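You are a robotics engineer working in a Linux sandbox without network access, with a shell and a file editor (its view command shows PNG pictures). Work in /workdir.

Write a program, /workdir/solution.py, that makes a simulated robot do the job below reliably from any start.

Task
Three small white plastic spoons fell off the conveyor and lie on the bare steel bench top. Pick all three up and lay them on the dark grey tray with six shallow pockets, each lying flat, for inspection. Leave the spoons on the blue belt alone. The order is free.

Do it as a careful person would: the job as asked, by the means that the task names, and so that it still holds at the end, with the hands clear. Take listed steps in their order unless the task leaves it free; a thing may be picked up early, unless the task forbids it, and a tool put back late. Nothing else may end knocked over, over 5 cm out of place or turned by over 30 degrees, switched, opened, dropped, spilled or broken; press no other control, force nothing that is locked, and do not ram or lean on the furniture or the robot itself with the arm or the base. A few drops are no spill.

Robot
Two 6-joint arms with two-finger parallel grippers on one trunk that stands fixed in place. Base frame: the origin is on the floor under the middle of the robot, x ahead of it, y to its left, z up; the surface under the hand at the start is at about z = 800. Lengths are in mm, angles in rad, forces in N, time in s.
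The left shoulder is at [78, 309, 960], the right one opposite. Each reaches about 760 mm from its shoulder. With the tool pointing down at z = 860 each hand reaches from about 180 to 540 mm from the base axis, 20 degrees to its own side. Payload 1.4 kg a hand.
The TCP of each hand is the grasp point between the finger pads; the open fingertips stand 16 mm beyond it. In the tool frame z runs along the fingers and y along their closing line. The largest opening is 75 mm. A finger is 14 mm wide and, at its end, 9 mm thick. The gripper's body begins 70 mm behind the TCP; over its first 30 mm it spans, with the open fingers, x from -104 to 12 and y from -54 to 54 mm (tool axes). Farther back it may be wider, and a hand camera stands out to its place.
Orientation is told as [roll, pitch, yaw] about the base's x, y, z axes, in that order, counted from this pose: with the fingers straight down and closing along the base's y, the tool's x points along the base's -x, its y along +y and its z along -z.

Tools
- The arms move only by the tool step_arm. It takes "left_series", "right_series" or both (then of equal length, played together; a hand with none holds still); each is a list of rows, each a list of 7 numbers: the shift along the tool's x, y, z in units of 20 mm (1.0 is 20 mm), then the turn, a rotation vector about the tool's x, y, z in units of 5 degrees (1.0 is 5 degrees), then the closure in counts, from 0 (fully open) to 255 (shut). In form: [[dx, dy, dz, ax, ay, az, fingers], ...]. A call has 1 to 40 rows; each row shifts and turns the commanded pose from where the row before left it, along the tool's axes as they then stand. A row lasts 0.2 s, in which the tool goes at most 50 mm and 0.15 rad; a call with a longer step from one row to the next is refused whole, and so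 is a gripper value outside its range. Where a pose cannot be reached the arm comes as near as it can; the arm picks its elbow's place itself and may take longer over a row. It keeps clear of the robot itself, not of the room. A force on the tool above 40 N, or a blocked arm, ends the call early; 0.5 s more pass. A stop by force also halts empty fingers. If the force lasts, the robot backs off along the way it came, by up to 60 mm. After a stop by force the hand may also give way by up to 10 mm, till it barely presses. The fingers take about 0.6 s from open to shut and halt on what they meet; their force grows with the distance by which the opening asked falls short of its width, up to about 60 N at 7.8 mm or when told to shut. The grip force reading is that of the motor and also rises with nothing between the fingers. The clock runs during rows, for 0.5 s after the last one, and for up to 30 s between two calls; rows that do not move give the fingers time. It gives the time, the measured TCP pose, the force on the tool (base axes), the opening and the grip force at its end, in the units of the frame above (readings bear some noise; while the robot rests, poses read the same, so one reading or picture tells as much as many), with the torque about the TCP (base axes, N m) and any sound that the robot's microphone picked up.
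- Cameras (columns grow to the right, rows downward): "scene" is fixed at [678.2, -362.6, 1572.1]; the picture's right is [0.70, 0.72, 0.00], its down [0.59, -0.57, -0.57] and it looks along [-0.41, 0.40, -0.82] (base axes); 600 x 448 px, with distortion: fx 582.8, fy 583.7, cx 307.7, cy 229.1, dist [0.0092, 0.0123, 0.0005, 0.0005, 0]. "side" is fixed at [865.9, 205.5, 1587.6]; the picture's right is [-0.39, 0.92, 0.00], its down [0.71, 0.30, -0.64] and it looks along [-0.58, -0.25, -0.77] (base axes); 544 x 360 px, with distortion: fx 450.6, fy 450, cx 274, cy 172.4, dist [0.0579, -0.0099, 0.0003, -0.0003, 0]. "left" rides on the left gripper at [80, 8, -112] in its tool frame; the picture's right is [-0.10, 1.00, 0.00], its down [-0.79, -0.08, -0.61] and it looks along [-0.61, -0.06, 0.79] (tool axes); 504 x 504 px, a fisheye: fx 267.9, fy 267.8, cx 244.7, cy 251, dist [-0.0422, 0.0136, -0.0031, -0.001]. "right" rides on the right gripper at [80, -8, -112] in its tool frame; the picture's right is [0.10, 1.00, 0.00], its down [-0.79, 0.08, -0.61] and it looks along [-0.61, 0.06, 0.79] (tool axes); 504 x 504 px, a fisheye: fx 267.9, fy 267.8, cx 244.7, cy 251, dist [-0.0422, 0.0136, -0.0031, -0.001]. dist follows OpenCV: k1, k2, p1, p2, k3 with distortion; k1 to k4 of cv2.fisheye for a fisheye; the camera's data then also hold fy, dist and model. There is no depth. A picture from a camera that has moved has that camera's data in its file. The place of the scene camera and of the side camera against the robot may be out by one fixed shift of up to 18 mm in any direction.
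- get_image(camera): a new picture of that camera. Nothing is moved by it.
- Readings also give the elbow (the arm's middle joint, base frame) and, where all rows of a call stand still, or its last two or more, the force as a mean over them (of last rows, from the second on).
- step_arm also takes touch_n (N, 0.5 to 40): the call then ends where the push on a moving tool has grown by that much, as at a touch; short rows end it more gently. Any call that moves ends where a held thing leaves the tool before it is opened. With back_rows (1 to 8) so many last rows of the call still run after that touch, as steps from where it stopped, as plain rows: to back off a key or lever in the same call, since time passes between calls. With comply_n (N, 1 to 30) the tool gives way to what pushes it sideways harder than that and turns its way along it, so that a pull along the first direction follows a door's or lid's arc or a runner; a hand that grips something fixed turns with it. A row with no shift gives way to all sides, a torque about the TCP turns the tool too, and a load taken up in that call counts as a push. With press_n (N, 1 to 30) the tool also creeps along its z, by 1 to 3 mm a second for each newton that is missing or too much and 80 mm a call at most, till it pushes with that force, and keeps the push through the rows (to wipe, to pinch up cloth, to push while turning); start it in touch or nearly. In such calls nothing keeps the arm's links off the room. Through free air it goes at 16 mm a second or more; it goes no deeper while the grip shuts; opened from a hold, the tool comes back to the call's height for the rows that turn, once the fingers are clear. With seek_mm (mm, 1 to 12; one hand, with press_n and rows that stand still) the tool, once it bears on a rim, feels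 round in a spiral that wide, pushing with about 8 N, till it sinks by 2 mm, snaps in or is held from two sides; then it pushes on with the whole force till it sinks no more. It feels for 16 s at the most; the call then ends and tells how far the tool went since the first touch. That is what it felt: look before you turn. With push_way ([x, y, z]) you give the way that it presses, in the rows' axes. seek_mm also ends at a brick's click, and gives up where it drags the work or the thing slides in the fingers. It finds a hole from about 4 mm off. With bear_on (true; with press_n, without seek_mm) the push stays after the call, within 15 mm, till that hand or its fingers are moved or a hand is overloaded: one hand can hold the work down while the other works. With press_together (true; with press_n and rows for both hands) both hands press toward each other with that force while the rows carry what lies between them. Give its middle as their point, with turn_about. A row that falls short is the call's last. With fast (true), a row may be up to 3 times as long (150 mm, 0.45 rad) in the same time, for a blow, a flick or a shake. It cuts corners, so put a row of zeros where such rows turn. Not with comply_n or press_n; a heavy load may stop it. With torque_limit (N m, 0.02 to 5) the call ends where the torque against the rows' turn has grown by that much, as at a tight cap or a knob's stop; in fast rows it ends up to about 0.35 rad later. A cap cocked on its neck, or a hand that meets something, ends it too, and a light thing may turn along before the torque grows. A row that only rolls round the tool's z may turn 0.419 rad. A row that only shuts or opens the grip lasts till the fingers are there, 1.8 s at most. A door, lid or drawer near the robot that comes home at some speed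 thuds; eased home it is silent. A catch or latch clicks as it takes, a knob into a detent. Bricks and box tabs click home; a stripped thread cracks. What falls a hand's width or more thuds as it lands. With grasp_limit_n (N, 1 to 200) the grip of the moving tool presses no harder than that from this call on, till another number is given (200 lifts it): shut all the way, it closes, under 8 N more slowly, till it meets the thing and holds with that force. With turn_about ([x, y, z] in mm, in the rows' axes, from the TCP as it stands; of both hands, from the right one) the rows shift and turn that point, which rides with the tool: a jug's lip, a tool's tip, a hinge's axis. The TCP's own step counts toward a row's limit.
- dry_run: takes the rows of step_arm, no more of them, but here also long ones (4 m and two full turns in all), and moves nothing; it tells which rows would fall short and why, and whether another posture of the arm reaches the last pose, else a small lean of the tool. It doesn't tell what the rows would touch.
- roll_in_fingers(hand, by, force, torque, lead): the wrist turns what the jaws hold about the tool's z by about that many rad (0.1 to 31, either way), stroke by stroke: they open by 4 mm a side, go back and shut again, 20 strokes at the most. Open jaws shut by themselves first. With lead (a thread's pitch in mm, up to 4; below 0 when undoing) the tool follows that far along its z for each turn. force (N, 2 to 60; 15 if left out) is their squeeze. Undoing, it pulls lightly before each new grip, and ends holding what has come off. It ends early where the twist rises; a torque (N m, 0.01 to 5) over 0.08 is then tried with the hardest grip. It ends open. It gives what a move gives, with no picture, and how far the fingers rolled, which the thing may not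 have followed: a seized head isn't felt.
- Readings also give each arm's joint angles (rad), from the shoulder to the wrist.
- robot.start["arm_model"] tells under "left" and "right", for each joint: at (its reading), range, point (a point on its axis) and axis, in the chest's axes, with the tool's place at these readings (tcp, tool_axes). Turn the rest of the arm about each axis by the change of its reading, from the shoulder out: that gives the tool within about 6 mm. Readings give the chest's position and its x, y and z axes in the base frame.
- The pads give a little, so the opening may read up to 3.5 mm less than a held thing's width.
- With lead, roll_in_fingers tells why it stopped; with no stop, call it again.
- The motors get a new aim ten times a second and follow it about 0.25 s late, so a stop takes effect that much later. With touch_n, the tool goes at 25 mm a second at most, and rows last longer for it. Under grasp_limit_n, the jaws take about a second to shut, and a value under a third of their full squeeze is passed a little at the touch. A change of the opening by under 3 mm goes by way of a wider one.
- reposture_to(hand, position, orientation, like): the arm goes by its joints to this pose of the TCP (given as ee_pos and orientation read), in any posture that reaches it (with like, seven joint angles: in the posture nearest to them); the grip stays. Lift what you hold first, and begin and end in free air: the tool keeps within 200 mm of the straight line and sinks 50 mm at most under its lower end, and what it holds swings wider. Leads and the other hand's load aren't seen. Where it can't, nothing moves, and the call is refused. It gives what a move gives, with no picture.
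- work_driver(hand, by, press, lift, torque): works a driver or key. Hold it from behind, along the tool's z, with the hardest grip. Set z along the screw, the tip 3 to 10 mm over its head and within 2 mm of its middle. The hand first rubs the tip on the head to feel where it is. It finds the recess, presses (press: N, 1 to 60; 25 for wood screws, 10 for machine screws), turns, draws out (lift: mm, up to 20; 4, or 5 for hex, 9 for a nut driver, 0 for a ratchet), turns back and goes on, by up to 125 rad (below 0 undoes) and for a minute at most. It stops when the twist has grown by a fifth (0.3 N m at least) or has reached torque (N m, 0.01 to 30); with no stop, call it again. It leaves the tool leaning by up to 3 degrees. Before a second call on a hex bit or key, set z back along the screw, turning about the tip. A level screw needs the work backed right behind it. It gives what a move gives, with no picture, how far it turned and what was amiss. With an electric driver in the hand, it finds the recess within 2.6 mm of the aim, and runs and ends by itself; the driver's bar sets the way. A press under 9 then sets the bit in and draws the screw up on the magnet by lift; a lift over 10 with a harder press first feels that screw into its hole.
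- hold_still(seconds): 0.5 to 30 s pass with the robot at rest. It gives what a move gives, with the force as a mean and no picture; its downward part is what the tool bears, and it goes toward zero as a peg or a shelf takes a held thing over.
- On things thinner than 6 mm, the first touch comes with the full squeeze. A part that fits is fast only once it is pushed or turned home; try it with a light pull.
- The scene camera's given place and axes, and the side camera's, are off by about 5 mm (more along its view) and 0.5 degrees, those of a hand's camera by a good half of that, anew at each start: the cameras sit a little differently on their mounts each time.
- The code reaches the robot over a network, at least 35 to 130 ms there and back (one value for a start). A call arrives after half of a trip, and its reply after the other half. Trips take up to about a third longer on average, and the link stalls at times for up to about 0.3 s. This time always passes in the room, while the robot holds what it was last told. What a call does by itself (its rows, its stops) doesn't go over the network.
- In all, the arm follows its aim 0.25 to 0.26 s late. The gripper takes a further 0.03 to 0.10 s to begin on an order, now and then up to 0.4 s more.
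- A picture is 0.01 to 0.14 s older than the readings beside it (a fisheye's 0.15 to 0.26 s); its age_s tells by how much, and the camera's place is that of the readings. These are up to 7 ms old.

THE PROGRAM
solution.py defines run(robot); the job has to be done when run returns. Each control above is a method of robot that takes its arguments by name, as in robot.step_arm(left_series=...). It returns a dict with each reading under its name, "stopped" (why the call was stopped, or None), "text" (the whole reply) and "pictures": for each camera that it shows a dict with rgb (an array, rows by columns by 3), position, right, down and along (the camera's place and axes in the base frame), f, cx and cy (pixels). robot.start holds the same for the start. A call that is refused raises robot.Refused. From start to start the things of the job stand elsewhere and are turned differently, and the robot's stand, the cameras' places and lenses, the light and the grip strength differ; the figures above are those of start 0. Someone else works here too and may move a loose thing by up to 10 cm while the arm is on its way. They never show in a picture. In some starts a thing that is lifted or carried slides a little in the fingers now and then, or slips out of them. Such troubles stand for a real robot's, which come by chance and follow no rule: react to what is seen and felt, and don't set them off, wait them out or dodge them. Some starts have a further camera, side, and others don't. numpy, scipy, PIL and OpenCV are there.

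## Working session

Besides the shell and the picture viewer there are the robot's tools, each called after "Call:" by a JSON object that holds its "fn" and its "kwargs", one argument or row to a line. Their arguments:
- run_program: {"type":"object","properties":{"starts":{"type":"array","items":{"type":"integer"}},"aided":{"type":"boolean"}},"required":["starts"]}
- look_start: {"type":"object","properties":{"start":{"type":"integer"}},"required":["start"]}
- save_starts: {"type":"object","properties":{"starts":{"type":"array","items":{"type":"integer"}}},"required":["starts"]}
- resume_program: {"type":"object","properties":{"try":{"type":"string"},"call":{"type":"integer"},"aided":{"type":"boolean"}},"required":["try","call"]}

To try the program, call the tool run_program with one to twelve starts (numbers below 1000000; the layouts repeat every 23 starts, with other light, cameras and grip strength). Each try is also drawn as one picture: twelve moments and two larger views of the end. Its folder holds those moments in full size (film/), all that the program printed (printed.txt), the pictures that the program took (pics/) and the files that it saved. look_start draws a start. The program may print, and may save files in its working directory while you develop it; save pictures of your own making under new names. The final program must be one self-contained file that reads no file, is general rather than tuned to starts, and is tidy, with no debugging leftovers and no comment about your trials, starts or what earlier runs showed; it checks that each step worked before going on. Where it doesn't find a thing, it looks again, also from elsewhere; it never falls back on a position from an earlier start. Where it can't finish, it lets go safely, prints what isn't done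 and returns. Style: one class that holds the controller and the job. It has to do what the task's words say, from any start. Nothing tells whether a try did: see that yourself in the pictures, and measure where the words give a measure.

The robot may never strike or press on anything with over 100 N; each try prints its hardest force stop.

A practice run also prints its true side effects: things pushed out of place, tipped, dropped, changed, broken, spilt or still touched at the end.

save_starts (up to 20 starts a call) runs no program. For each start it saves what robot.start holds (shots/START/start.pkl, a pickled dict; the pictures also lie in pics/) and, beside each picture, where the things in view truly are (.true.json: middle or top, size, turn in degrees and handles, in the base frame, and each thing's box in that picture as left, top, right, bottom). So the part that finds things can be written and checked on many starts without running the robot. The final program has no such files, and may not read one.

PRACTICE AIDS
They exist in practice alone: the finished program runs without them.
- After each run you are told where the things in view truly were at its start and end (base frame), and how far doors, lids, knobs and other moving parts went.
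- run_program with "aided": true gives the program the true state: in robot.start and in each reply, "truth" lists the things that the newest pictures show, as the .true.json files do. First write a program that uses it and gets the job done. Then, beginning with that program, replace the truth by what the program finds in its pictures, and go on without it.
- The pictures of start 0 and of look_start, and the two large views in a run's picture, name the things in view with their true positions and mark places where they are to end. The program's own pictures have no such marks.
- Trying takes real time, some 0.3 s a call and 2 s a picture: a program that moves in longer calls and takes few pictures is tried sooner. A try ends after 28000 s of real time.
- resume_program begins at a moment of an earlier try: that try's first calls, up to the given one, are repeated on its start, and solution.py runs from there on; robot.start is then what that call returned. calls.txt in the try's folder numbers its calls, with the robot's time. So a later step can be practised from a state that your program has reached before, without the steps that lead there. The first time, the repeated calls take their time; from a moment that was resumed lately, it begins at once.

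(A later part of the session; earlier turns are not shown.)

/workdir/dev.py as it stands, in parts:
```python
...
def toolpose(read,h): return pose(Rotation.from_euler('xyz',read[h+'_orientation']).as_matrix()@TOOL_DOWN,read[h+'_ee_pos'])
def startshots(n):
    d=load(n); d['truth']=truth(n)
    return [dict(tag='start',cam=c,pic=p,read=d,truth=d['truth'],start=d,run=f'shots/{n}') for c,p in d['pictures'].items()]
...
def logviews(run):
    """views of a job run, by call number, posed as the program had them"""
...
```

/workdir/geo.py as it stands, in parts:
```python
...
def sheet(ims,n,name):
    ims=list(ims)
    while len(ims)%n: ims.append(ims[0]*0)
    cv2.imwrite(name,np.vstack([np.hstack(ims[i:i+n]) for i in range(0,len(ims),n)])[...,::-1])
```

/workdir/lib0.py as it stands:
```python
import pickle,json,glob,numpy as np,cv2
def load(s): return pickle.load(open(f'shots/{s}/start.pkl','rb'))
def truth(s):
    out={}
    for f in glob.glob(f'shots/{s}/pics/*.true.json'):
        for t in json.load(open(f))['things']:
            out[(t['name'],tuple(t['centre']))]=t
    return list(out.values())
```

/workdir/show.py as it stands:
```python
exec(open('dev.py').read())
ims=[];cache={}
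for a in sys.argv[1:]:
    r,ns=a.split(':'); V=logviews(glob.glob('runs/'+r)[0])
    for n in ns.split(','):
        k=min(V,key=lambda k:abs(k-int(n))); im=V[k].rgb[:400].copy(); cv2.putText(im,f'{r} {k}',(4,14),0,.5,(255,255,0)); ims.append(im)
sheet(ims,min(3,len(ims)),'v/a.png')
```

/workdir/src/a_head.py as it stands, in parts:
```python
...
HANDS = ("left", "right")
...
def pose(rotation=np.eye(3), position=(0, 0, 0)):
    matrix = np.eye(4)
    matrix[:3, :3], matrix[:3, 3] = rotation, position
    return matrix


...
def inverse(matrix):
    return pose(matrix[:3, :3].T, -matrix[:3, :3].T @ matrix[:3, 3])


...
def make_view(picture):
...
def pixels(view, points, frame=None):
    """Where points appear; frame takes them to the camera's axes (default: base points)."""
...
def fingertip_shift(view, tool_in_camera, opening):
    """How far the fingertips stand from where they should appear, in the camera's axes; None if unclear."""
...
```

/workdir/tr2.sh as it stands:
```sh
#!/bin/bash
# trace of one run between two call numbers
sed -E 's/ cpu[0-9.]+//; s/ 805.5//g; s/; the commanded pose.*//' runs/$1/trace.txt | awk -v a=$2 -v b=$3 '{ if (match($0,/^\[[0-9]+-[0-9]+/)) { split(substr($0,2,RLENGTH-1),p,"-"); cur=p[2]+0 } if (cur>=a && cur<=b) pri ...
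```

```bash
cd /workdir && cat > seq.py <<'EOF'
exec(open('dev.py').read())
np.set_printoptions(precision=1,suppress=True,linewidth=200)
r,h,a,b=sys.argv[1],sys.argv[2],int(sys.argv[3]),int(sys.argv[4])
L=pickle.load(open('runs/'+r+'/log.pkl','rb')); n=-1; prev=None
for t,o in L:
    if t=='view':
        if a<=n<=b: print('      view tool',o['tool'][:3,3])
        continue
    n+=1
    if a<=n<=b and h+'_ee_pos' in o:
        q=np.array(o[h+'_joint angles'])[[0,1,3,4,5,6]]
        print(n,t[:6],'t%.1f'%o['clock'],np.array(o[h+'_ee_pos']),np.degrees(o[h+'_orientation']),'F',np.array(o[h+'_ft_force']),'T',(np.array(o[h+'_ft_torque'])*100).round(),'w',o[h+'_grip_width'],'dq',(q-prev)*1000 if prev is not None else '')
        prev=q
EOF
mv seq.py sq.py; python sq.py 008_start5 left 117 126; python sq.py 008_start8 left 48 57;  python sq.py 008_start8 right 69 97; python sq.py 008_start0 left 56 67; python show.py 008_start5:120,154 008_start8:51,73 008_start16:439,456
```

```text
117 step_a t172.0 [303.5  13.5 827.7] [  0.5   2.5 -45.3] F [-3.3  3.3  0.6] T [4. 0. 8.] w 39.6 dq 
118 step_a t172.8 [302.8  13.7 826.6] [  0.5   2.5 -45.4] F [ 0.5 -0.4  0.4] T [ 5. -3.  0.] w 39.6 dq [ 2. -2.  7. -7.  0.  0.]
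119 hold_s t173.9 [302.7  13.8 826.5] [  0.5   2.6 -45.4] F [1.5 0.  0.2] T [ 4. -2.  4.] w 39.6 dq [0. 2. 0. 2. 0. 0.]
      view tool [304.    0.1 828.8]
121 step_a t175.1 [302.4  12.3 823.6] [  0.5   2.1 -45.3] F [ 1.3 -0.4  1.4] T [ 1.  5. -3.] w 39.6 dq [  4.  -2.  10. -19.   2.   5.]
122 step_a t175.9 [302.8  13.7 819.2] [  0.3   2.1 -44.8] F [ 0.8 -1.7  2. ] T [ 2. -1.  0.] w 39.6 dq [ -7.   4.  14. -18.  -5.   2.]
123 step_a t176.7 [301.7  12.9 819.1] [  0.5   1.9 -45. ] F [ 2.7 -1.8  3.4] T [-14.   9.  -1.] w 39.9 dq [ 5. -2.  4. -3.  3.  3.]
124 step_a t177.5 [303.   13.9 818.8] [  0.5   1.5 -44.6] F [ 1.8 -1.5  4.3] T [-8. 11. -3.] w 39.9 dq [ -4.  -7.  12. -12.   0.   0.]
125 step_a t178.3 [303.   13.7 819. ] [  0.4   1.4 -44.5] F [ 2.8 -3.9  3. ] T [ -2.   7. -14.] w 39.9 dq [-1. -2.  0.  0.  0.  2.]
126 step_a t180.2 [304.   13.  886.2] [  0.7   1.1 -44.4] F [-2.3  2.9 -2.3] T [-3. -2. -9.] w 39.9 dq [   1.  -80. -143.  216.    5.    4.]
48 step_a t84.9 [409.2  88.3 829.4] [  -0.5    0.7 -116.8] F [-0.8  1.6  2.1] T [-5. 10. -4.] w 39.8 dq 
49 step_a t85.7 [407.7  86.9 825.1] [  -0.1    0.5 -116.8] F [ 2.8 -1.5  1.9] T [ 6.  5. -1.] w 39.8 dq [  4.   2.  17. -24.  -3.   1.]
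50 hold_s t86.7 [407.6  87.1 824.9] [  -0.2    0.5 -116.8] F [ 0.1 -0.6  0.6] T [ 5.  1. -2.] w 39.8 dq [0. 0. 0. 0. 2. 2.]
      view tool [403.2  82.7 829.2]
52 step_a t87.9 [407.6  86.  820. ] [  -0.3    0.5 -120.5] F [-1.9  2.1  1.2] T [-2. -4.  3.] w 39.8 dq [  1.   0.  21. -19.   0. -61.]
53 step_a t88.6 [408.1  85.5 818.1] [   0.1    0.5 -120. ] F [0.8 0.1 2. ] T [ 0. 11. -4.] w 39.8 dq [  2.   2.   5. -14.   0.   9.]
54 step_a t89.4 [408.   85.3 818.1] [   0.4    0.7 -120.2] F [ 3.6 -3.3  5.7] T [ 1. 18.  6.] w 39.8 dq [  2.  -6.  11. -11.   3.  -2.]
55 step_a t90.2 [408.4  86.8 817.8] [   1.2    0.5 -120.2] F [-1.6 -0.2  6.8] T [11.  8.  3.] w 39.8 dq [ -4. -14.  22. -24.   0.  -3.]
56 step_a t90.9 [408.5  87.  817.9] [   1.2    0.6 -120.2] F [-4.1  1.9  4.2] T [ 9. -1.  7.] w 39.8 dq [ 0.  2. -1.  3.  0. -2.]
57 step_a t92.7 [408.4  86.7 881.2] [   0.1    0.5 -120.7] F [ 0.2  0.  -2.7] T [-1. -7. -4.] w 39.8 dq [  -1.  -71. -152.  239.   -2.   -9.]
69 step_a t117.6 [ 334.2 -259.2  829.1] [  2.9  -1.1 -65.7] F [ 1.6 -1.6  1. ] T [ 2. 11.  2.] w 39.8 dq 
70 step_a t118.5 [ 336.8 -259.1  831.2] [  3.1  -1.2 -66. ] F [-5.7 -1.4  0.5] T [ 2. -1.  9.] w 39.8 dq [  0.   2. -11.   5.   2.   5.]
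71 hold_s t119.6 [ 337.3 -259.4  831.4] [  3.2  -1.3 -66.1] F [-2.1 -0.4 -0.7] T [ 2. -5.  5.] w 39.8 dq [ 0.  0. -1.  0.  0.  0.]
72 hold_s t120.6 [ 337.6 -259.5  831.4] [  3.2  -1.3 -66.1] F [-2.  -0.9  1.1] T [ 2. -2.  2.] w 39.8 dq [0. 0. 0. 0. 0. 0.]
      view tool [ 330.7 -262.8  829.7]
74 step_a t121.9 [ 334.9 -259.5  827.4] [  3.2  -1.5 -65.8] F [-1.3 -0.5  0.7] T [ 6.  6. -4.] w 39.8 dq [  2.   0.  19. -22.   2.  -2.]
75 step_a t122.6 [ 335.6 -259.1  822.7] [  4.1  -1.8 -65.9] F [ 1.8 -0.3  0.1] T [-1.  2.  6.] w 39.8 dq [  0.   0.  24. -39.   0.   2.]
76 step_a t123.4 [ 337.9 -258.9  821.3] [  4.8  -2.2 -66. ] F [ 1.1 -0.3  1.1] T [2. 6. 2.] w 39.8 dq [  1.   0.   5. -19.   0.   0.]
77 step_a t124.2 [ 335.4 -258.8  819.7] [  4.6  -2.1 -65.9] F [ 1.7 -1.6  0.7] T [4. 6. 2.] w 39.8 dq [ 0.  0.  9. -5.  0.  2.]
78 step_a t124.9 [ 336.6 -258.9  818.2] [  5.1  -2.3 -66.3] F [ 0.4 -0.8  1.5] T [5. 7. 3.] w 39.8 dq [  0.   0.   9. -17.   2.   5.]
79 step_a t125.7 [ 336.6 -258.9  818.3] [  5.3  -2.4 -66.1] F [ 2.8 -0.3  3.8] T [-9. 18. -3.] w 39.8 dq [ 0. -3.  3. -7. -2. -5.]
80 step_a t126.4 [ 336.6 -259.4  818.3] [  5.4  -2.4 -66.1] F [ 2.4 -0.5  4.2] T [-6. 17. -4.] w 39.8 dq [-1. -2.  2. -2.  0.  0.]
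81 step_a t127.2 [ 336.6 -259.9  818. ] [  5.4  -2.4 -66.2] F [-3.   0.6  1.3] T [-6.  5. -8.] w 39.8 dq [-2.  2.  0.  2.  0.  0.]
82 hold_s t128.2 [ 336.6 -259.5  818. ] [  5.4  -2.4 -66.1] F [-2.8  0.2  1.5] T [ 2. -3. -5.] w 39.8 dq [ 2. -2.  0.  0.  0.  0.]
      view tool [ 329.5 -262.8  816. ]
84 step_a t130.6 [ 338.  -259.5  817.9] [  5.6  -2.6 -65.9] F [-2.7  0.   1.9] T [-6.  2. -1.] w 24.7 dq [ 0.  2.  0. -7.  2. -4.]
85 step_a t132.0 [ 338.2 -259.1  854.2] [  6.2  -3.  -65.8] F [ 1.3 -0.1 -1.5] T [ 0. -2.  1.] w 24.7 dq [  1. -95. -61. 143.   1.   0.]
86 step_a t136.8 [238.6 122.8 851.4] [ 2.3 -4.9 81.1] F [2.1 4.7 0.4] T [-4.  3. -8.] w 24.7 dq [ 1170.   824. -1267.   490.   -63. -1393.]
87 hold_s t137.8 [238.5 122.9 851.2] [ 2.3 -4.9 81.1] F [-0.1 -1.4  0.1] T [-2.  0. -4.] w 24.7 dq [0. 2. 0. 0. 0. 0.]
      view tool [237.1 107.7 851. ]
89 step_a t139.6 [230.9 121.5 835.7] [ 2.1 -4.3 83.9] F [3.2 7.2 0.1] T [ 1.  6. -1.] w 24.7 dq [ 19.  -2.  63. -50.   4. -31.]
90 step_a t140.4 [231.  121.6 834.1] [ 2.1 -4.7 84.5] F [0.6 0.7 2.3] T [  1. -13. -10.] w 24.7 dq [ -2.  -5.  17. -20.  -2.  -9.]
91 step_a t141.2 [230.3 121.9 834.1] [ 1.9 -5.1 84.5] F [4.6 8.  2.7] T [-2. -6.  4.] w 24.7 dq [  2. -10.  18. -15.   0.   0.]
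92 step_a t141.9 [230.3 121.9 833.6] [ 2.  -5.1 84.6] F [0.7 1.1 2.5] T [ 0. -1.  1.] w 24.7 dq [0. 0. 0. 0. 0. 0.]
93 step_a t142.7 [230.3 121.9 833.7] [ 1.8 -5.5 84.2] F [2.3 5.5 5. ] T [-12.  -1.   5.] w 24.7 dq [  0.  -9.  15. -14.   2.   7.]
94 step_a t143.4 [230.2 122.  833.7] [ 1.7 -5.8 84.3] F [1.4 4.3 6.1] T [-11.  -4.  -1.] w 24.7 dq [  2.  -7.  14. -13.   0.  -2.]
95 step_a t144.2 [230.5 121.9 833.4] [ 1.7 -5.7 84.3] F [0.3 1.1 7.6] T [-11.   1.  -2.] w 24.7 dq [0. 0. 0. 0. 0. 0.]
96 hold_s t145.2 [230.5 121.9 833.5] [ 1.7 -5.7 84.3] F [0.4 1.4 6.1] T [-17.   3.  -5.] w 24.7 dq [0. 0. 0. 0. 0. 0.]
      view tool [229.2 106.2 832.5]
      view tool [557.9 151.5 830.3]
57 step_a t91.6 [545.1 153.5 822. ] [ -3.2 -11.3 -14.6] F [10.1 -2.5  0.2] T [-4.  5. -9.] w 40.0 dq 
58 hold_s t92.6 [545.3 154.4 821.6] [ -3.1 -11.2 -14.3] F [ 3.5 -1.7  0.9] T [-5.  5. -2.] w 40.0 dq [0. 0. 0. 0. 4. 5.]
59 hold_s t93.7 [545.3 154.4 821.6] [ -3.1 -11.2 -14.3] F [ 3.3 -1.1 -0.4] T [-3.  1. -7.] w 40.0 dq [-2.  0.  0.  0.  0.  0.]
      view tool [558.2 155.6 829.1]
61 step_a t94.7 [545.4 153.9 821.9] [ -3.  -11.3 -13.9] F [ 7.8 -2.1  0.5] T [-1.  9. -7.] w 40.0 dq [ 2.  0.  0. -2.  3.  7.]
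62 step_a t95.5 [547.4 153.7 816.5] [ -2.8 -12.1 -13.4] F [12.1 -2.8  0.1] T [-2.  7. -4.] w 40.0 dq [  2.  -7.  37. -43.   6.  11.]
63 step_a t96.2 [547.5 154.7 815.9] [ -2.8 -12.3 -13.4] F [ 2.6 -1.1  1.1] T [12. -8.  1.] w 40.2 dq [-4. -5. 10. -9. -2. -4.]
64 step_a t97.0 [547.3 154.5 815.7] [ -2.8 -12.3 -13.4] F [ 3.2 -1.7  2.7] T [ 5. -4.  3.] w 40.1 dq [ 2. -2.  4. -2.  2.  0.]
65 step_a t97.9 [546.5 152.6 815.4] [ -2.6 -12.5 -13.6] F [-3.6  1.4  1.9] T [ 1. -6. -7.] w 40.0 dq [  4.  -5.  12. -10.   3.   0.]
66 step_a t98.7 [547.3 154.5 815.8] [ -2.7 -12.5 -13.5] F [ 4.4 -2.3  3.1] T [ 3. -7.  2.] w 39.9 dq [-4.  0. -2.  1. -2.  0.]
67 step_a t100.3 [545.3 155.5 867.1] [ -2.3 -10.1 -13.5] F [ 6.3 -2.2  0.5] T [-3. -4. -1.] w 39.9 dq [   2.   66. -331.  308.    6.    0.]
```

View /workdir/v/a.png

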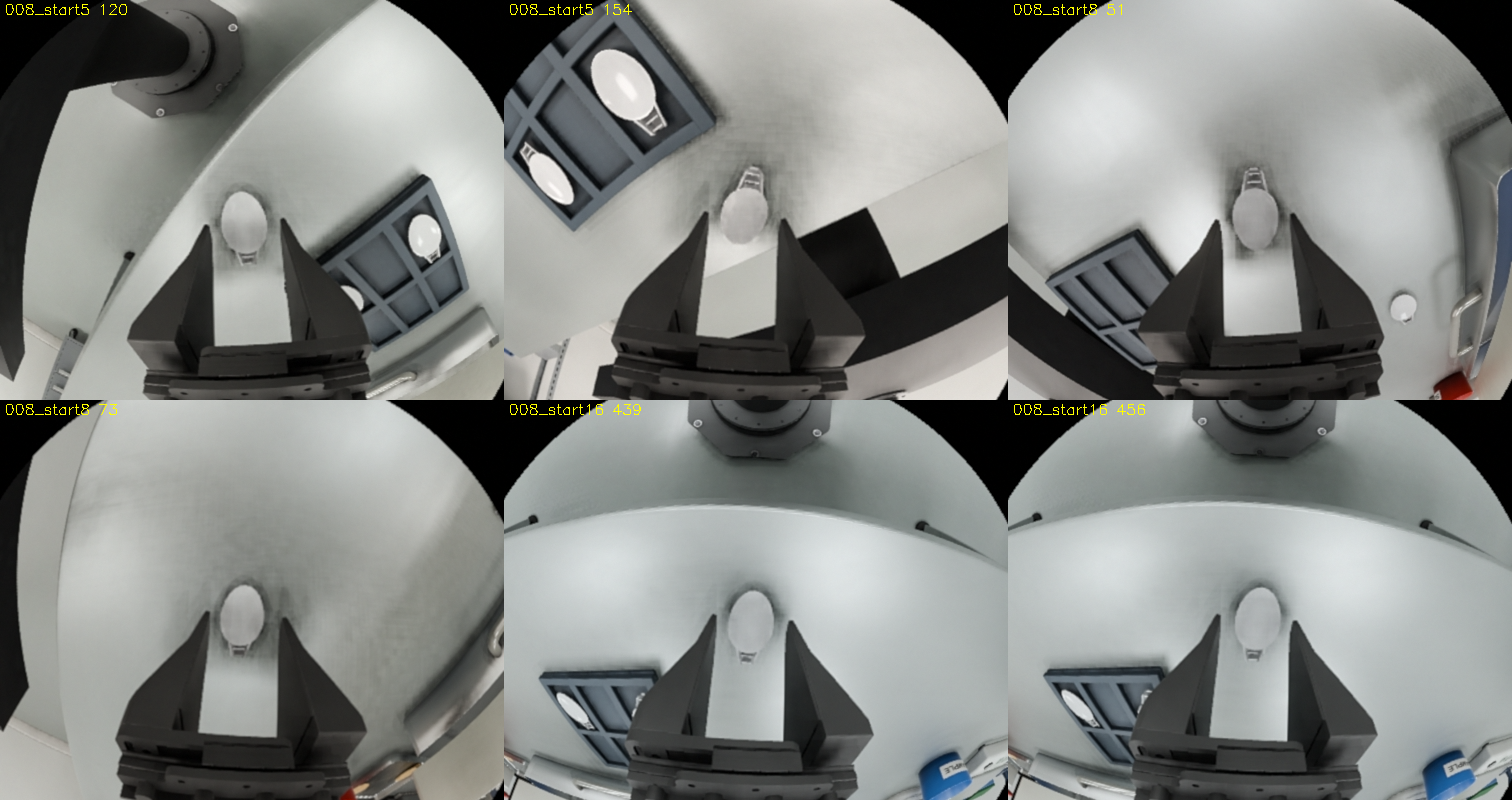

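```bash
cd /workdir && for r in 008_start0 008_start1 008_start2 008_start5 008_start8 008_start16; do echo == $r; awk '/ plan /{h=$5; p=$6" "$7} /touch_down/{printf "%s%s:%s  ", substr(h,1,1), p, $6}' runs/$r/trace.txt; echo; grep -m2 mount runs/$r/trace.txt; done
cat > t20.py <<'EOF'
exec(open('dev.py').read())
ims=[]
for n,h in((0,'left'),(3,'right')):
    s=[s for s in startshots(n) if s['cam']==h][0]
    ims.append(cv2.resize(s['pic']['rgb'][190:410,80:410],None,fx=2.3,fy=2.3,interpolation=cv2.INTER_CUBIC))
V=logviews('runs/008_start16')
for k in (439,min(V,key=lambda k:abs(k-155))):
    ims.append(cv2.resize(V[k].rgb[190:410,80:410],None,fx=2.3,fy=2.3,interpolation=cv2.INTER_CUBIC))
sheet(ims,2,'v/a.png')
EOF
python t20.py
```

```text
== 008_start0
l(559.1 151.5:6.0  r(389.1 -262.7:0.2  r(409.7 -156.9:-0.2  l(559.2 154.4:6.5  l(560.8 154.0:6.1  l(560.0 153.7:6.4  l(556.9 156.1:6.3  l(560.3 154.3:6.5  l(559.4 153.4:6.4  
     left [ 0.3  0.1 -1.1 -2.   2.3 -2.1] [-1.2 -0.2  3. ] mount [ 2.2  0.1 -0. ]
     right [-0.1 -0.  -0.3 -2.5  0.5  3.4] [1.2 0.2 0.7] mount [ 1. -1. -0.]
== 008_start1
l(301.7 39.6:1.1  r(396.0 -186.2:0.9  r(286.1 -184.9:1.7  l(418.0 -21.9:1.3  l(511.4 74.8:2.6  l(511.7 72.9:2.5  
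     left [-0.2  0.3 -0.   1.4  1.   5. ] [1.9 1.6 1.2] mount [-0.4 -1.9 -0. ]
     right [ 0.4  0.1 -0.1 -0.1  1.   3.4] [-1.9 -1.6  0.9] mount [ 2.4  0.1 -0. ]
== 008_start2
r(488.6 -155.0:1.7  r(405.9 -138.6:2.3  l(446.2 178.9:1.0  
     left [-1.   0.2 -0.4 -2.  -0.1  1.3] [4.6 2.2 1.6] mount [ 0.3 -1.5 -0. ]
     right [ 0.5  0.1 -1.6 -4.3  0.6 -0.8] [-4.6 -2.2 -0.3] mount [ 4.4  1.6 -0. ]
== 008_start5
r(435.6 -101.4:2.3  l(477.3 229.3:3.3  l(302.7 4.2:5.3  l(303.9 -0.6:5.3  r(305.1 0.5:4.7  r(302.5 2.6:4.6  r(304.0 2.5:3.7  
     left [ 0.6 -0.1 -0.8 -2.3 -0.3  0.1] [-3.6  0.4  0.8] mount [-0.2 -3.6 -0. ]
     right [-0.6  0.4 -0.5  1.1  2.4  2.6] [ 3.6 -0.4  2. ] mount [ 3.  -1.2 -0. ]
== 008_start8
l(406.8 85.1:6.1  r(327.7 -266.1:0.3  r(327.7 -266.1:2.0  r(461.8 -64.3:4.4  r(461.8 -64.3:0.7  r(368.1 -80.4:0.7  l(373.5 -2.2:7.3  l(407.3 82.4:5.9  l(376.1 -3.2:6.9  l(407.0 83.8:5.0  r(376.0 -3.6:1.1  l(406.5 85.9:5.0  r(405.8 84.8:2.2  
     left [ 0.5 -0.7  0.2 -0.  -0.5 -3.1] [-3.6  1.9  1.1] mount [-1.3 -0.3 -0. ]
     right [-0.6 -0.   0.4  2.7  0.   5.1] [ 3.6 -1.9 -0.2] mount [ 0.1  0.1 -0. ]
== 008_start16
l(529.5 226.6:-1.2  r(383.3 -200.0:2.3  r(427.5 -293.2:1.9  r(463.6 -153.7:4.0  r(463.7 -153.5:4.2  r(466.6 -154.7:4.0  l(437.7 178.5:0.5  l(437.7 178.5:2.5  r(373.8 -0.2:4.7  r(374.3 1.8:4.8  r(375.8 0.1:4.8  r(376.2 -0.3:5.1  r(376.1 -0.0:5.2  r(373.0 -0.5:5.7  r(374.9 1.4:5.4  r(377.0 -1.1:5.4  
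     left [-0.2  0.3  0.1  0.5 -0.3  0.8] [-0.7  3.1  1.1] mount [-0.5  3.  -0. ]
     right [-0.4 -0.3  0.1  0.5 -2.1 -3. ] [ 0.7 -3.1  0. ] mount [-1.6 -0.6 -0. ]
```

View /workdir/v/a.png

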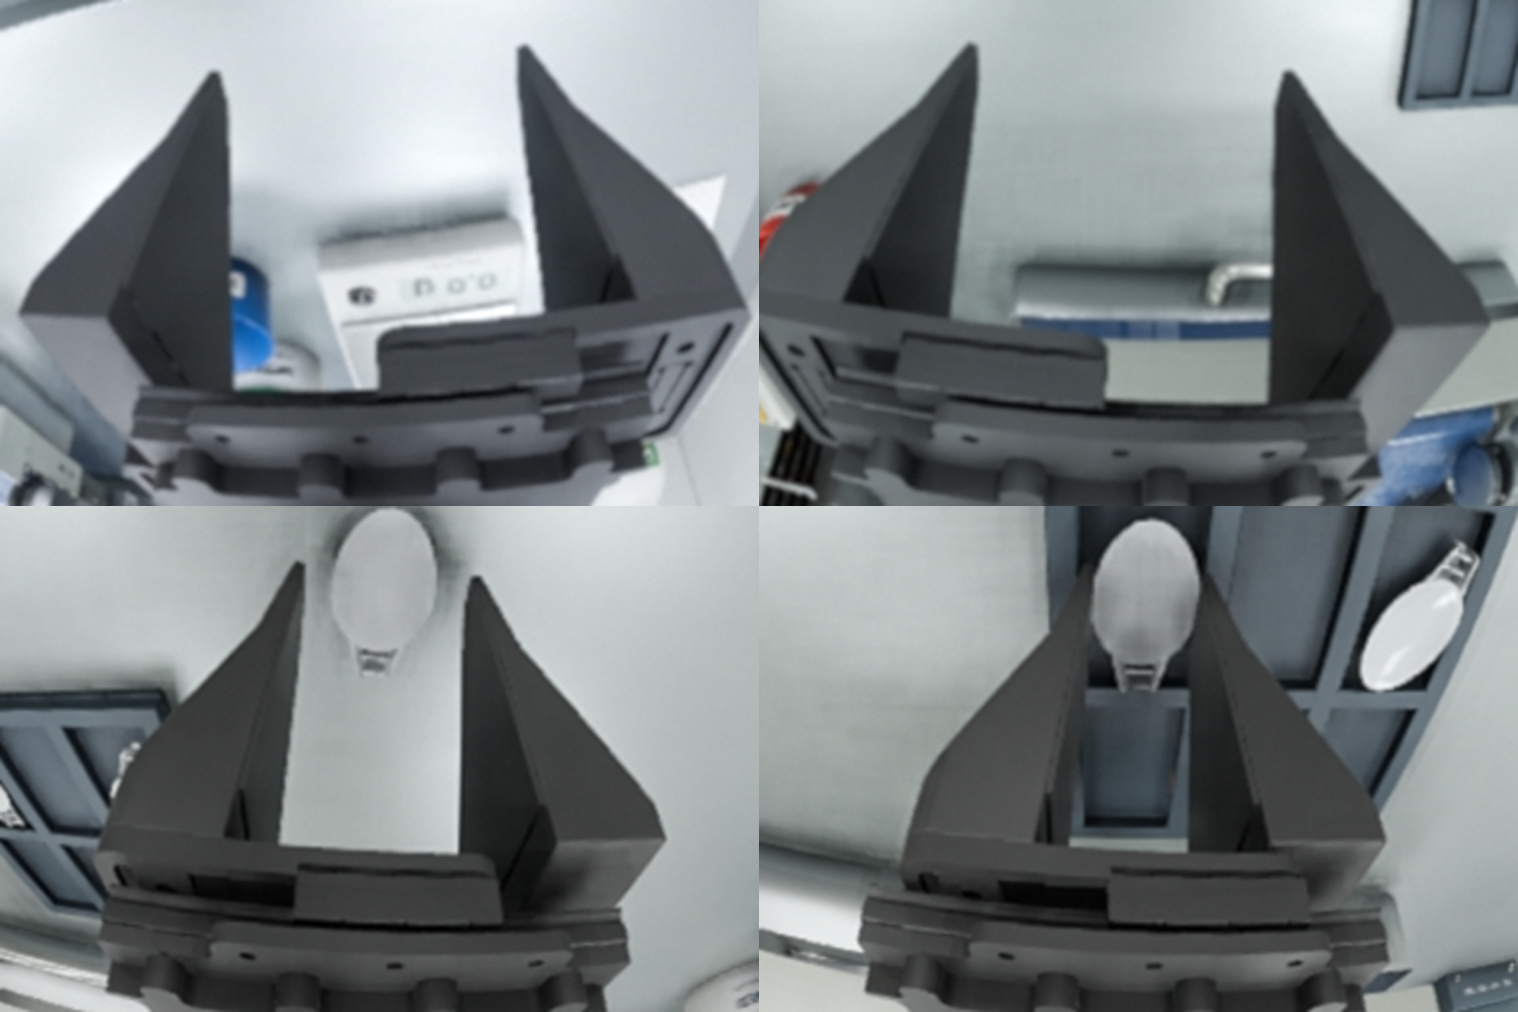

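```bash
cd /workdir && python sq.py 008_start1 right 101 106 | cut -c1-140;  python sq.py 008_start1 left 165 188 | cut -c1-140; ./tr2.sh 008_start1 163 192; python sq.py 008_start1 left 215 220 | cut -c1-140; ./tr2.sh 008_start16 60 110;  python show.py 008_start1:170,177,184 008_start16:82,101,187
```

```text
      view tool [ 395.5 -182.1  818.3]
102 step_a t155.0 [ 396.  -184.5  816.9] [  1.  -14.9 -25.6] F [-0.5  1.   2.4] T [-9. 10. -3.] w 25.1 dq 
103 step_a t156.6 [ 396.7 -184.5  849.2] [  1.6 -15.6 -25.7] F [ 2.4  1.7 -2.6] T [  4. -11.  -2.] w 25.1 dq [  0. -73. -42.  97.   2.  -2.]
104 step_a t158.9 [408.1  20.6 849.7] [  1.  -14.8  -5.3] F [4.  5.3 0.2] T [0. 6. 4.] w 13.7 dq [ 414.  454. -730.  306.    9.   61.]
105 hold_s t160.1 [408.4  20.3 849.7] [  1.  -14.8  -5.2] F [ 3.5  4.7 -0.2] T [ 1.  0. -1.] w 0.2 dq [-2. -2.  0. -2. -2. -1.]
      view tool [406.1  22.7 850.5]
      view tool [416.7 -24.7 817.7]
166 step_a t243.9 [414.7 -31.1 819. ] [-1.7  0.9 31.4] F [ 1.9 -0.7  1.1] T [-1. -2.  2.] w 25.0 dq 
167 step_a t245.3 [414.1 -30.1 850.5] [-1.5  1.  31.4] F [-2.1  1.6 -1.1] T [-3. -6.  5.] w 25.0 dq [ -2. -23. -82. 108.   0.  -2.]
168 step_a t247.2 [412.7  79.3 853.6] [ -1.3  -0.5 -10.6] F [ 6.2 -3.5  0.2] T [3. 4. 4.] w 25.0 dq [-138. -208.  362. -150.    7. -871.]
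169 hold_s t248.3 [412.6  79.4 853.5] [ -1.3  -0.5 -10.5] F [ 5.7 -3.3 -0.4] T [3. 5. 3.] w 25.0 dq [0. 0. 0. 0. 0. 0.]
      view tool [410.7  84.  853.7]
171 step_a t251.3 [413.4  79.8 896.4] [ -1.4  -0.9 -10.5] F [ 5.6 -4.9  0.2] T [2. 3. 3.] w 25.0 dq [  -1.  -33. -115.  141.    0.   -1.]
172 step_a t253.0 [469.4  70.9 950.6] [  0.4 -11.9 -34.4] F [-7.7  2.4 -3.2] T [0. 0. 5.] w 25.0 dq [  -2.   93. -391.  115.    7. -416.]
173 hold_s t254.1 [469.4  70.9 950.6] [  0.4 -11.9 -34.3] F [-6.2  3.  -2.6] T [ 4. -4.  1.] w 25.0 dq [0. 0. 0. 0. 0. 0.]
      view tool [466.   76.1 949.8]
175 step_a t256.9 [410.1  81.1 851.7] [-1.8  0.1 -7.5] F [ 8.7 -5.2  0. ] T [9. 0. 3.] w 25.0 dq [  -7.  -70.  532. -267.  -19.  461.]
176 hold_s t258.0 [410.   81.2 851.7] [-1.8  0.1 -7.5] F [ 4.3 -2.3  0. ] T [ 3.  2. -1.] w 25.0 dq [0. 0. 0. 0. 0. 0.]
      view tool [408.   85.6 851.9]
178 step_a t260.9 [410.5  82.  895.6] [-1.7  0.3 -7.4] F [-2.   0.5 -2.9] T [ 2. -6.  1.] w 25.0 dq [  -4.  -23. -135.  163.    0.   -2.]
179 step_a t262.8 [466.4  73.4 952. ] [  0.5 -12.2 -33.7] F [-9.1  5.8 -3.7] T [-3. -4.  3.] w 25.0 dq [   9.   58. -342.   76.   23. -448.]
180 hold_s t263.9 [466.5  73.4 952.2] [  0.5 -12.2 -33.7] F [-6.7  4.  -2. ] T [-1. -5.  1.] w 25.0 dq [ 0. -2.  0.  0.  0.  0.]
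      view tool [463.   78.3 951.4]
182 step_a t266.3 [410.   81.2 851.2] [-1.6 -0.1 -9. ] F [ 2.9 -1.3  0.9] T [ 3.  6. -6.] w 25.0 dq [  -2.  -31.  477. -240.  -18.  427.]
183 hold_s t267.4 [410.   81.3 851.3] [-1.6 -0.1 -9. ] F [ 2.9 -2.6 -0.1] T [0. 3. 0.] w 25.0 dq [ 0.  0.  0.  0. -1.  0.]
      view tool [408.   85.7 851.5]
185 step_a t270.6 [410.1  81.9 893.9] [-1.6 -0.1 -8.9] F [-5.6  2.8 -2.7] T [-3. -8.  1.] w 25.0 dq [  -1.  -32. -117.  148.    0.    0.]
186 step_a t272.0 [438.6  76.1 925.5] [ -1.4  -6.2 -20.5] F [-5.8  2.7 -3.2] T [ 4. -1. -4.] w 13.8 dq [   5.   32. -194.   61.   19. -197.]
187 hold_s t273.1 [440.1  75.5 929.4] [ -1.5  -6.6 -20.3] F [ 0.5 -0.1 -0.2] T [ 1. -2. -3.] w 0.2 dq [  0.   1. -16.  10.   0.   4.]
188 hold_s t274.2 [440.1  75.5 929.4] [ -1.5  -6.6 -20.3] F [ 1.  -0.5 -0.2] T [ 1. -1.  1.] w 0.2 dq [0. 0. 0. 0. 0. 0.]
[165-166 t244] set_fingers left 0 -> 25.0 f 13.7 at (416.2 -25.3 817.7 36)
[146-166 t244] pick [-2.8  0.  12.2]
     match 0.79 (413.2 83.5 841.4 172) moved (0.0 0.3 0.0 -3)
[170-170 t248] measure_tray left none
[174-174 t254] measure_tray left q1.00 n218 d249 (454.3 83.1 811.0 175) tilt [ 0.  -0.1]
     match 0.81 (410.4 85.2 839.6 175) moved (0.1 0.0 0.0 1)
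[177-177 t258] measure_tray left none
[181-181 t264] measure_tray left q1.00 n218 d251 (453.5 81.3 811.1 174) tilt [ 0.  -0.1]
     match 0.81 (410.3 85.5 839.2 174) moved (0.1 -0.2 0.0 -0)
[184-184 t267] measure_tray left none
   STOP 186 stopped in row 4 (left hand): the held thing left the tool
[185-186 t272] go FAILED left (462.5 76.3 948.1 -29) [26.5 -4.3 22.9] [ -1.5  -5.1 -13.4] deg
[189-189 t274] measure_tray left q0.94 n179 d245 (453.3 81.0 811.4 174) tilt [-0.   0.2]
[166-192 t277] lay False
      view tool [511.9  76.5 829.3]
216 step_a t308.3 [517.2  69.  831.9] [  2.2 -17.  -68.7] F [ 2.2 -0.6  0.4] T [ 2.  5. -2.] w 24.7 dq 
217 step_a t309.6 [514.1  70.5 838.1] [  1.6 -16.4 -68.5] F [-8.   4.2 -0.9] T [-5. -6. -6.] w 13.5 dq [  1.  -5. -16.  35.   2.   1.]
218 step_a t311.9 [493.5  35.4 858.8] [ -0.2 -16.5 -10.6] F [-1.4  0.6 -1.1] T [-5.  0. -5.] w 0.0 dq [  83.  -22.  -42.   27.  265. 1053.]
219 hold_s t313.0 [493.5  35.3 858.9] [ -0.2 -16.5 -10.6] F [-0.4  0.4 -1.9] T [-6. -6. -7.] w 0.0 dq [0. 0. 0. 0. 0. 0.]
      view tool [491.3  40.  857.4]
[53-62 t102] touch_down h -1.2 [ 0.6 -0.9  1.3] [0.2 1.7 0.3] deg F [-8.7, 1.6, 0.8]
     match 0.37 (526.4 228.2 15) moved (-0.5 0.0 0.0 -1)
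[64-65 t106] set_fingers left 0 -> 24.9 f 11.9 at (526.5 227.9 816.3 16)
[45-65 t106] pick [4.9 0.  9.6]
     match 0.80 (468.6 -73.8 844.2 11) moved (2.8 -0.2 0.0 5)
[69-69 t112] measure_tray left q0.94 n215 d193 (501.1 -108.2 811.0 6) tilt [0.1 0.3]
[69-76 t118] settle [-0.  -0.2 -1.6] [ 0.   0.3 -0. ] deg F [-2.8, 2.2, 0.9]
     match 0.83 (466.3 -72.5 820.2 7) moved (0.0 0.1 -0.0 2)
[78-78 t120] measure_tray left q0.72 n126 d180 (495.3 -108.8 812.0 6) tilt [-0.2 -0. ]
[78-80 t123] settle [-0.3  0.  -0.6] [ 0.1 -0.7 -0.4] deg F [-4.3, 6.4, -0.1]
     match 0.84 (459.8 -73.7 820.2 6) moved (-0.4 -0.0 -0.0 -1)
[82-82 t124] measure_tray left none
[89-89 t134] measure_tray left q0.99 n257 d259 (502.8 -107.0 810.3 6) tilt [0.1 0.1]
     match 0.82 (467.4 -71.0 837.2 6) moved (0.3 0.1 0.0 -0)
[92-92 t138] measure_tray left q0.89 n179 d193 (500.5 -108.8 811.2 6) tilt [0.1 0.2]
[92-99 t144] settle [-1.2 -0.4 -1.5] [ 0.7  0.7 -0. ] deg F [-3.1, 2.9, 1.1]
     match 0.83 (466.3 -72.9 820.3 6) moved (-0.5 0.2 -0.0 -0)
[101-101 t145] measure_tray left none
[105-105 t152] measure_tray left q0.99 n257 d253 (503.3 -106.3 810.5 6) tilt [0.1 0.1]
   STOP 106 stopped in row 7 (left hand): the held thing left the tool
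[65-109 t158] lay False
   STOP 110 stopped in row 1 (left hand): the held thing left the tool
[109-110 t159] go FAILED left (463.8 -67.7 871.0 -1) [-0.5  0.2 23.4] [0.1 0.1 0. ] deg
```

View /workdir/v/a.png

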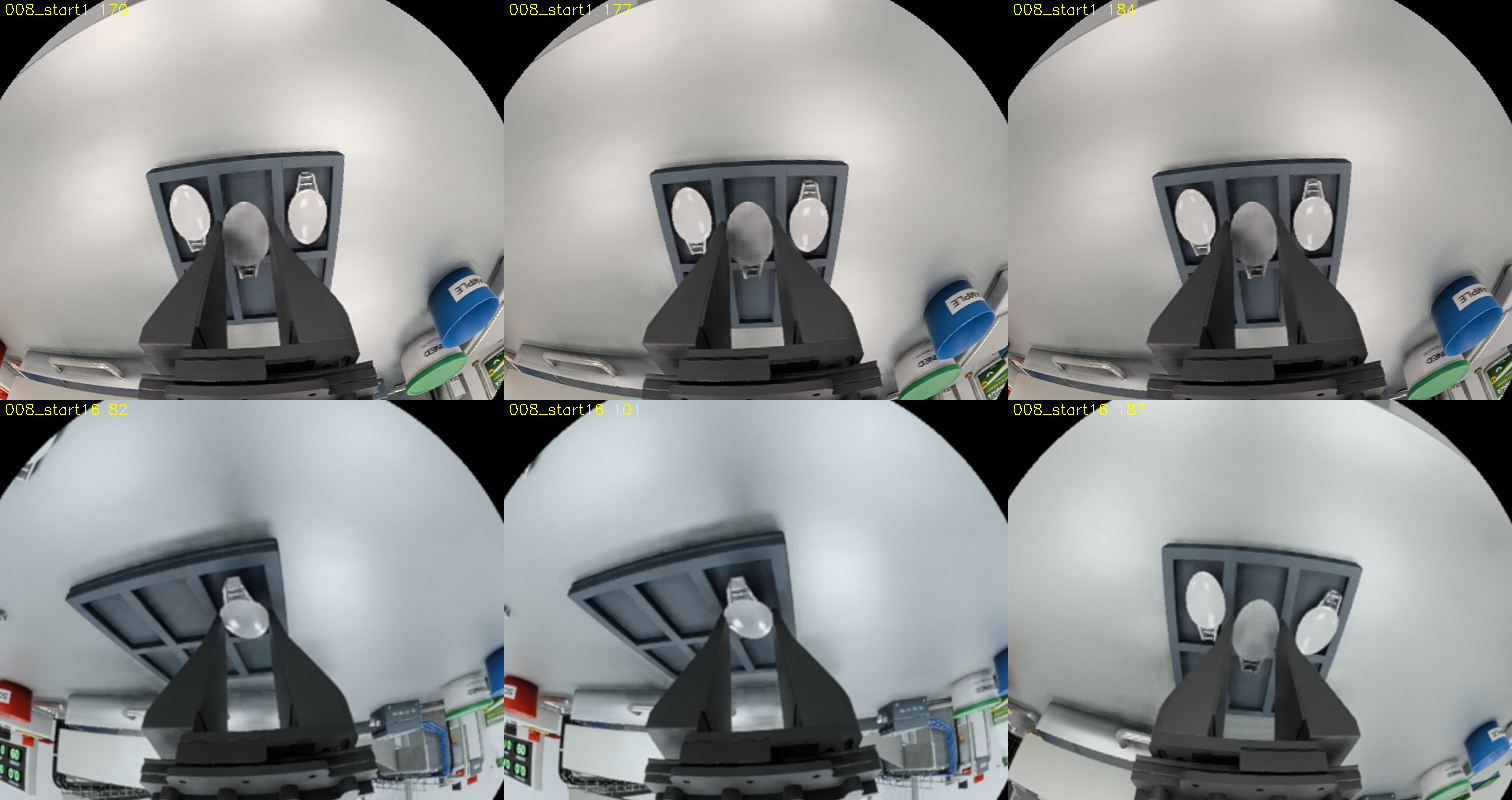

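```bash
cd /workdir && cat > t21.py <<'EOF'
exec(open('dev.py').read())
np.set_printoptions(precision=2,suppress=True,linewidth=200)
# collect (camera id, view, tool_in_camera, opening)
D=[]
for n in range(23):
    for s in startshots(n):
        if s['cam'] in HANDS:
            v=make_view(s['pic']); D.append(((n,s['cam']),v,inverse(v.pose)@toolpose(s['read'],s['cam']),s['read'][s['cam']+'_grip_width']))
for n in (0,1,2,5,8,16):
    L=pickle.load(open(f'runs/008_start{n}/log.pkl','rb')); last=L[0][1]; cnt={}
    for t,o in L[1:]:
        if 'left_ee_pos' in o: last=o
        if t=='get_image':
            h=list(o['pictures'])[0]
            if cnt.get(h,0)<5 and last[h+'_grip_width']>35:
                cnt[h]=cnt.get(h,0)+1
                v=make_view(o['pictures'][h]); D.append(((n,h),v,inverse(v.pose)@toolpose(last,h),last[h+'_grip_width']))
pickle.dump(D,open('fing.pkl','wb'))
# back-project silhouettes of a few onto planes
ims=[]
for k,v,T,w in D[:6]+D[46:49]:
    s=fingertip_shift(v,T,w); print(k,w,s)
    if s is None: continue
    T=pose(position=s)@T
    row=[]
    for side in (-1,1):
        x,z=np.meshgrid(np.arange(-50,20,.25),np.arange(22,-60,-.25))
        uv=pixels(v,np.stack([x,0*x+side*w/2,z],-1),T).astype(np.float32)
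        a=cv2.remap(v.rgb,uv,None,cv2.INTER_CUBIC)
        for xx in range(-50,20,10): cv2.line(a,(int((xx+50)*4),0),(int((xx+50)*4),400),(255,255,0),1)
        for zz in range(20,-60,-10): cv2.line(a,(0,int((22-zz)*4)),(400,int((22-zz)*4)),(255,255,0),1)
        y,z=np.meshgrid(np.arange(-10,40,.25),np.arange(22,-60,-.25))
        uv=pixels(v,np.stack([0*y+8,side*(w/2+y),z],-1),T).astype(np.float32)
        b=cv2.remap(v.rgb,uv,None,cv2.INTER_CUBIC)
        for yy in range(-10,40,10): cv2.line(b,(int((yy+10)*4),0),(int((yy+10)*4),400),(0,255,255),1)
        for zz in range(20,-60,-10): cv2.line(b,(0,int((22-zz)*4)),(400,int((22-zz)*4)),(0,255,255),1)
        row+=[a,b]
    ims.append(np.hstack(row))
sheet([ims[0],ims[3],ims[-1]],1,'v/a.png')
EOF
python t21.py
```

```text
(0, 'right') 74.9 None
(0, 'left') 75.0 None
(1, 'right') 75.3 [-1.65  0.55  0.  ]
(1, 'left') 75.1 None
(2, 'right') 74.8 None
(2, 'left') 75.1 None
(0, 'left') 40.0 [-2.23 -0.16  0.  ]
(0, 'left') 40.0 [-2.32 -0.14  0.  ]
(0, 'left') 40.0 [-2.03  0.09  0.  ]
```

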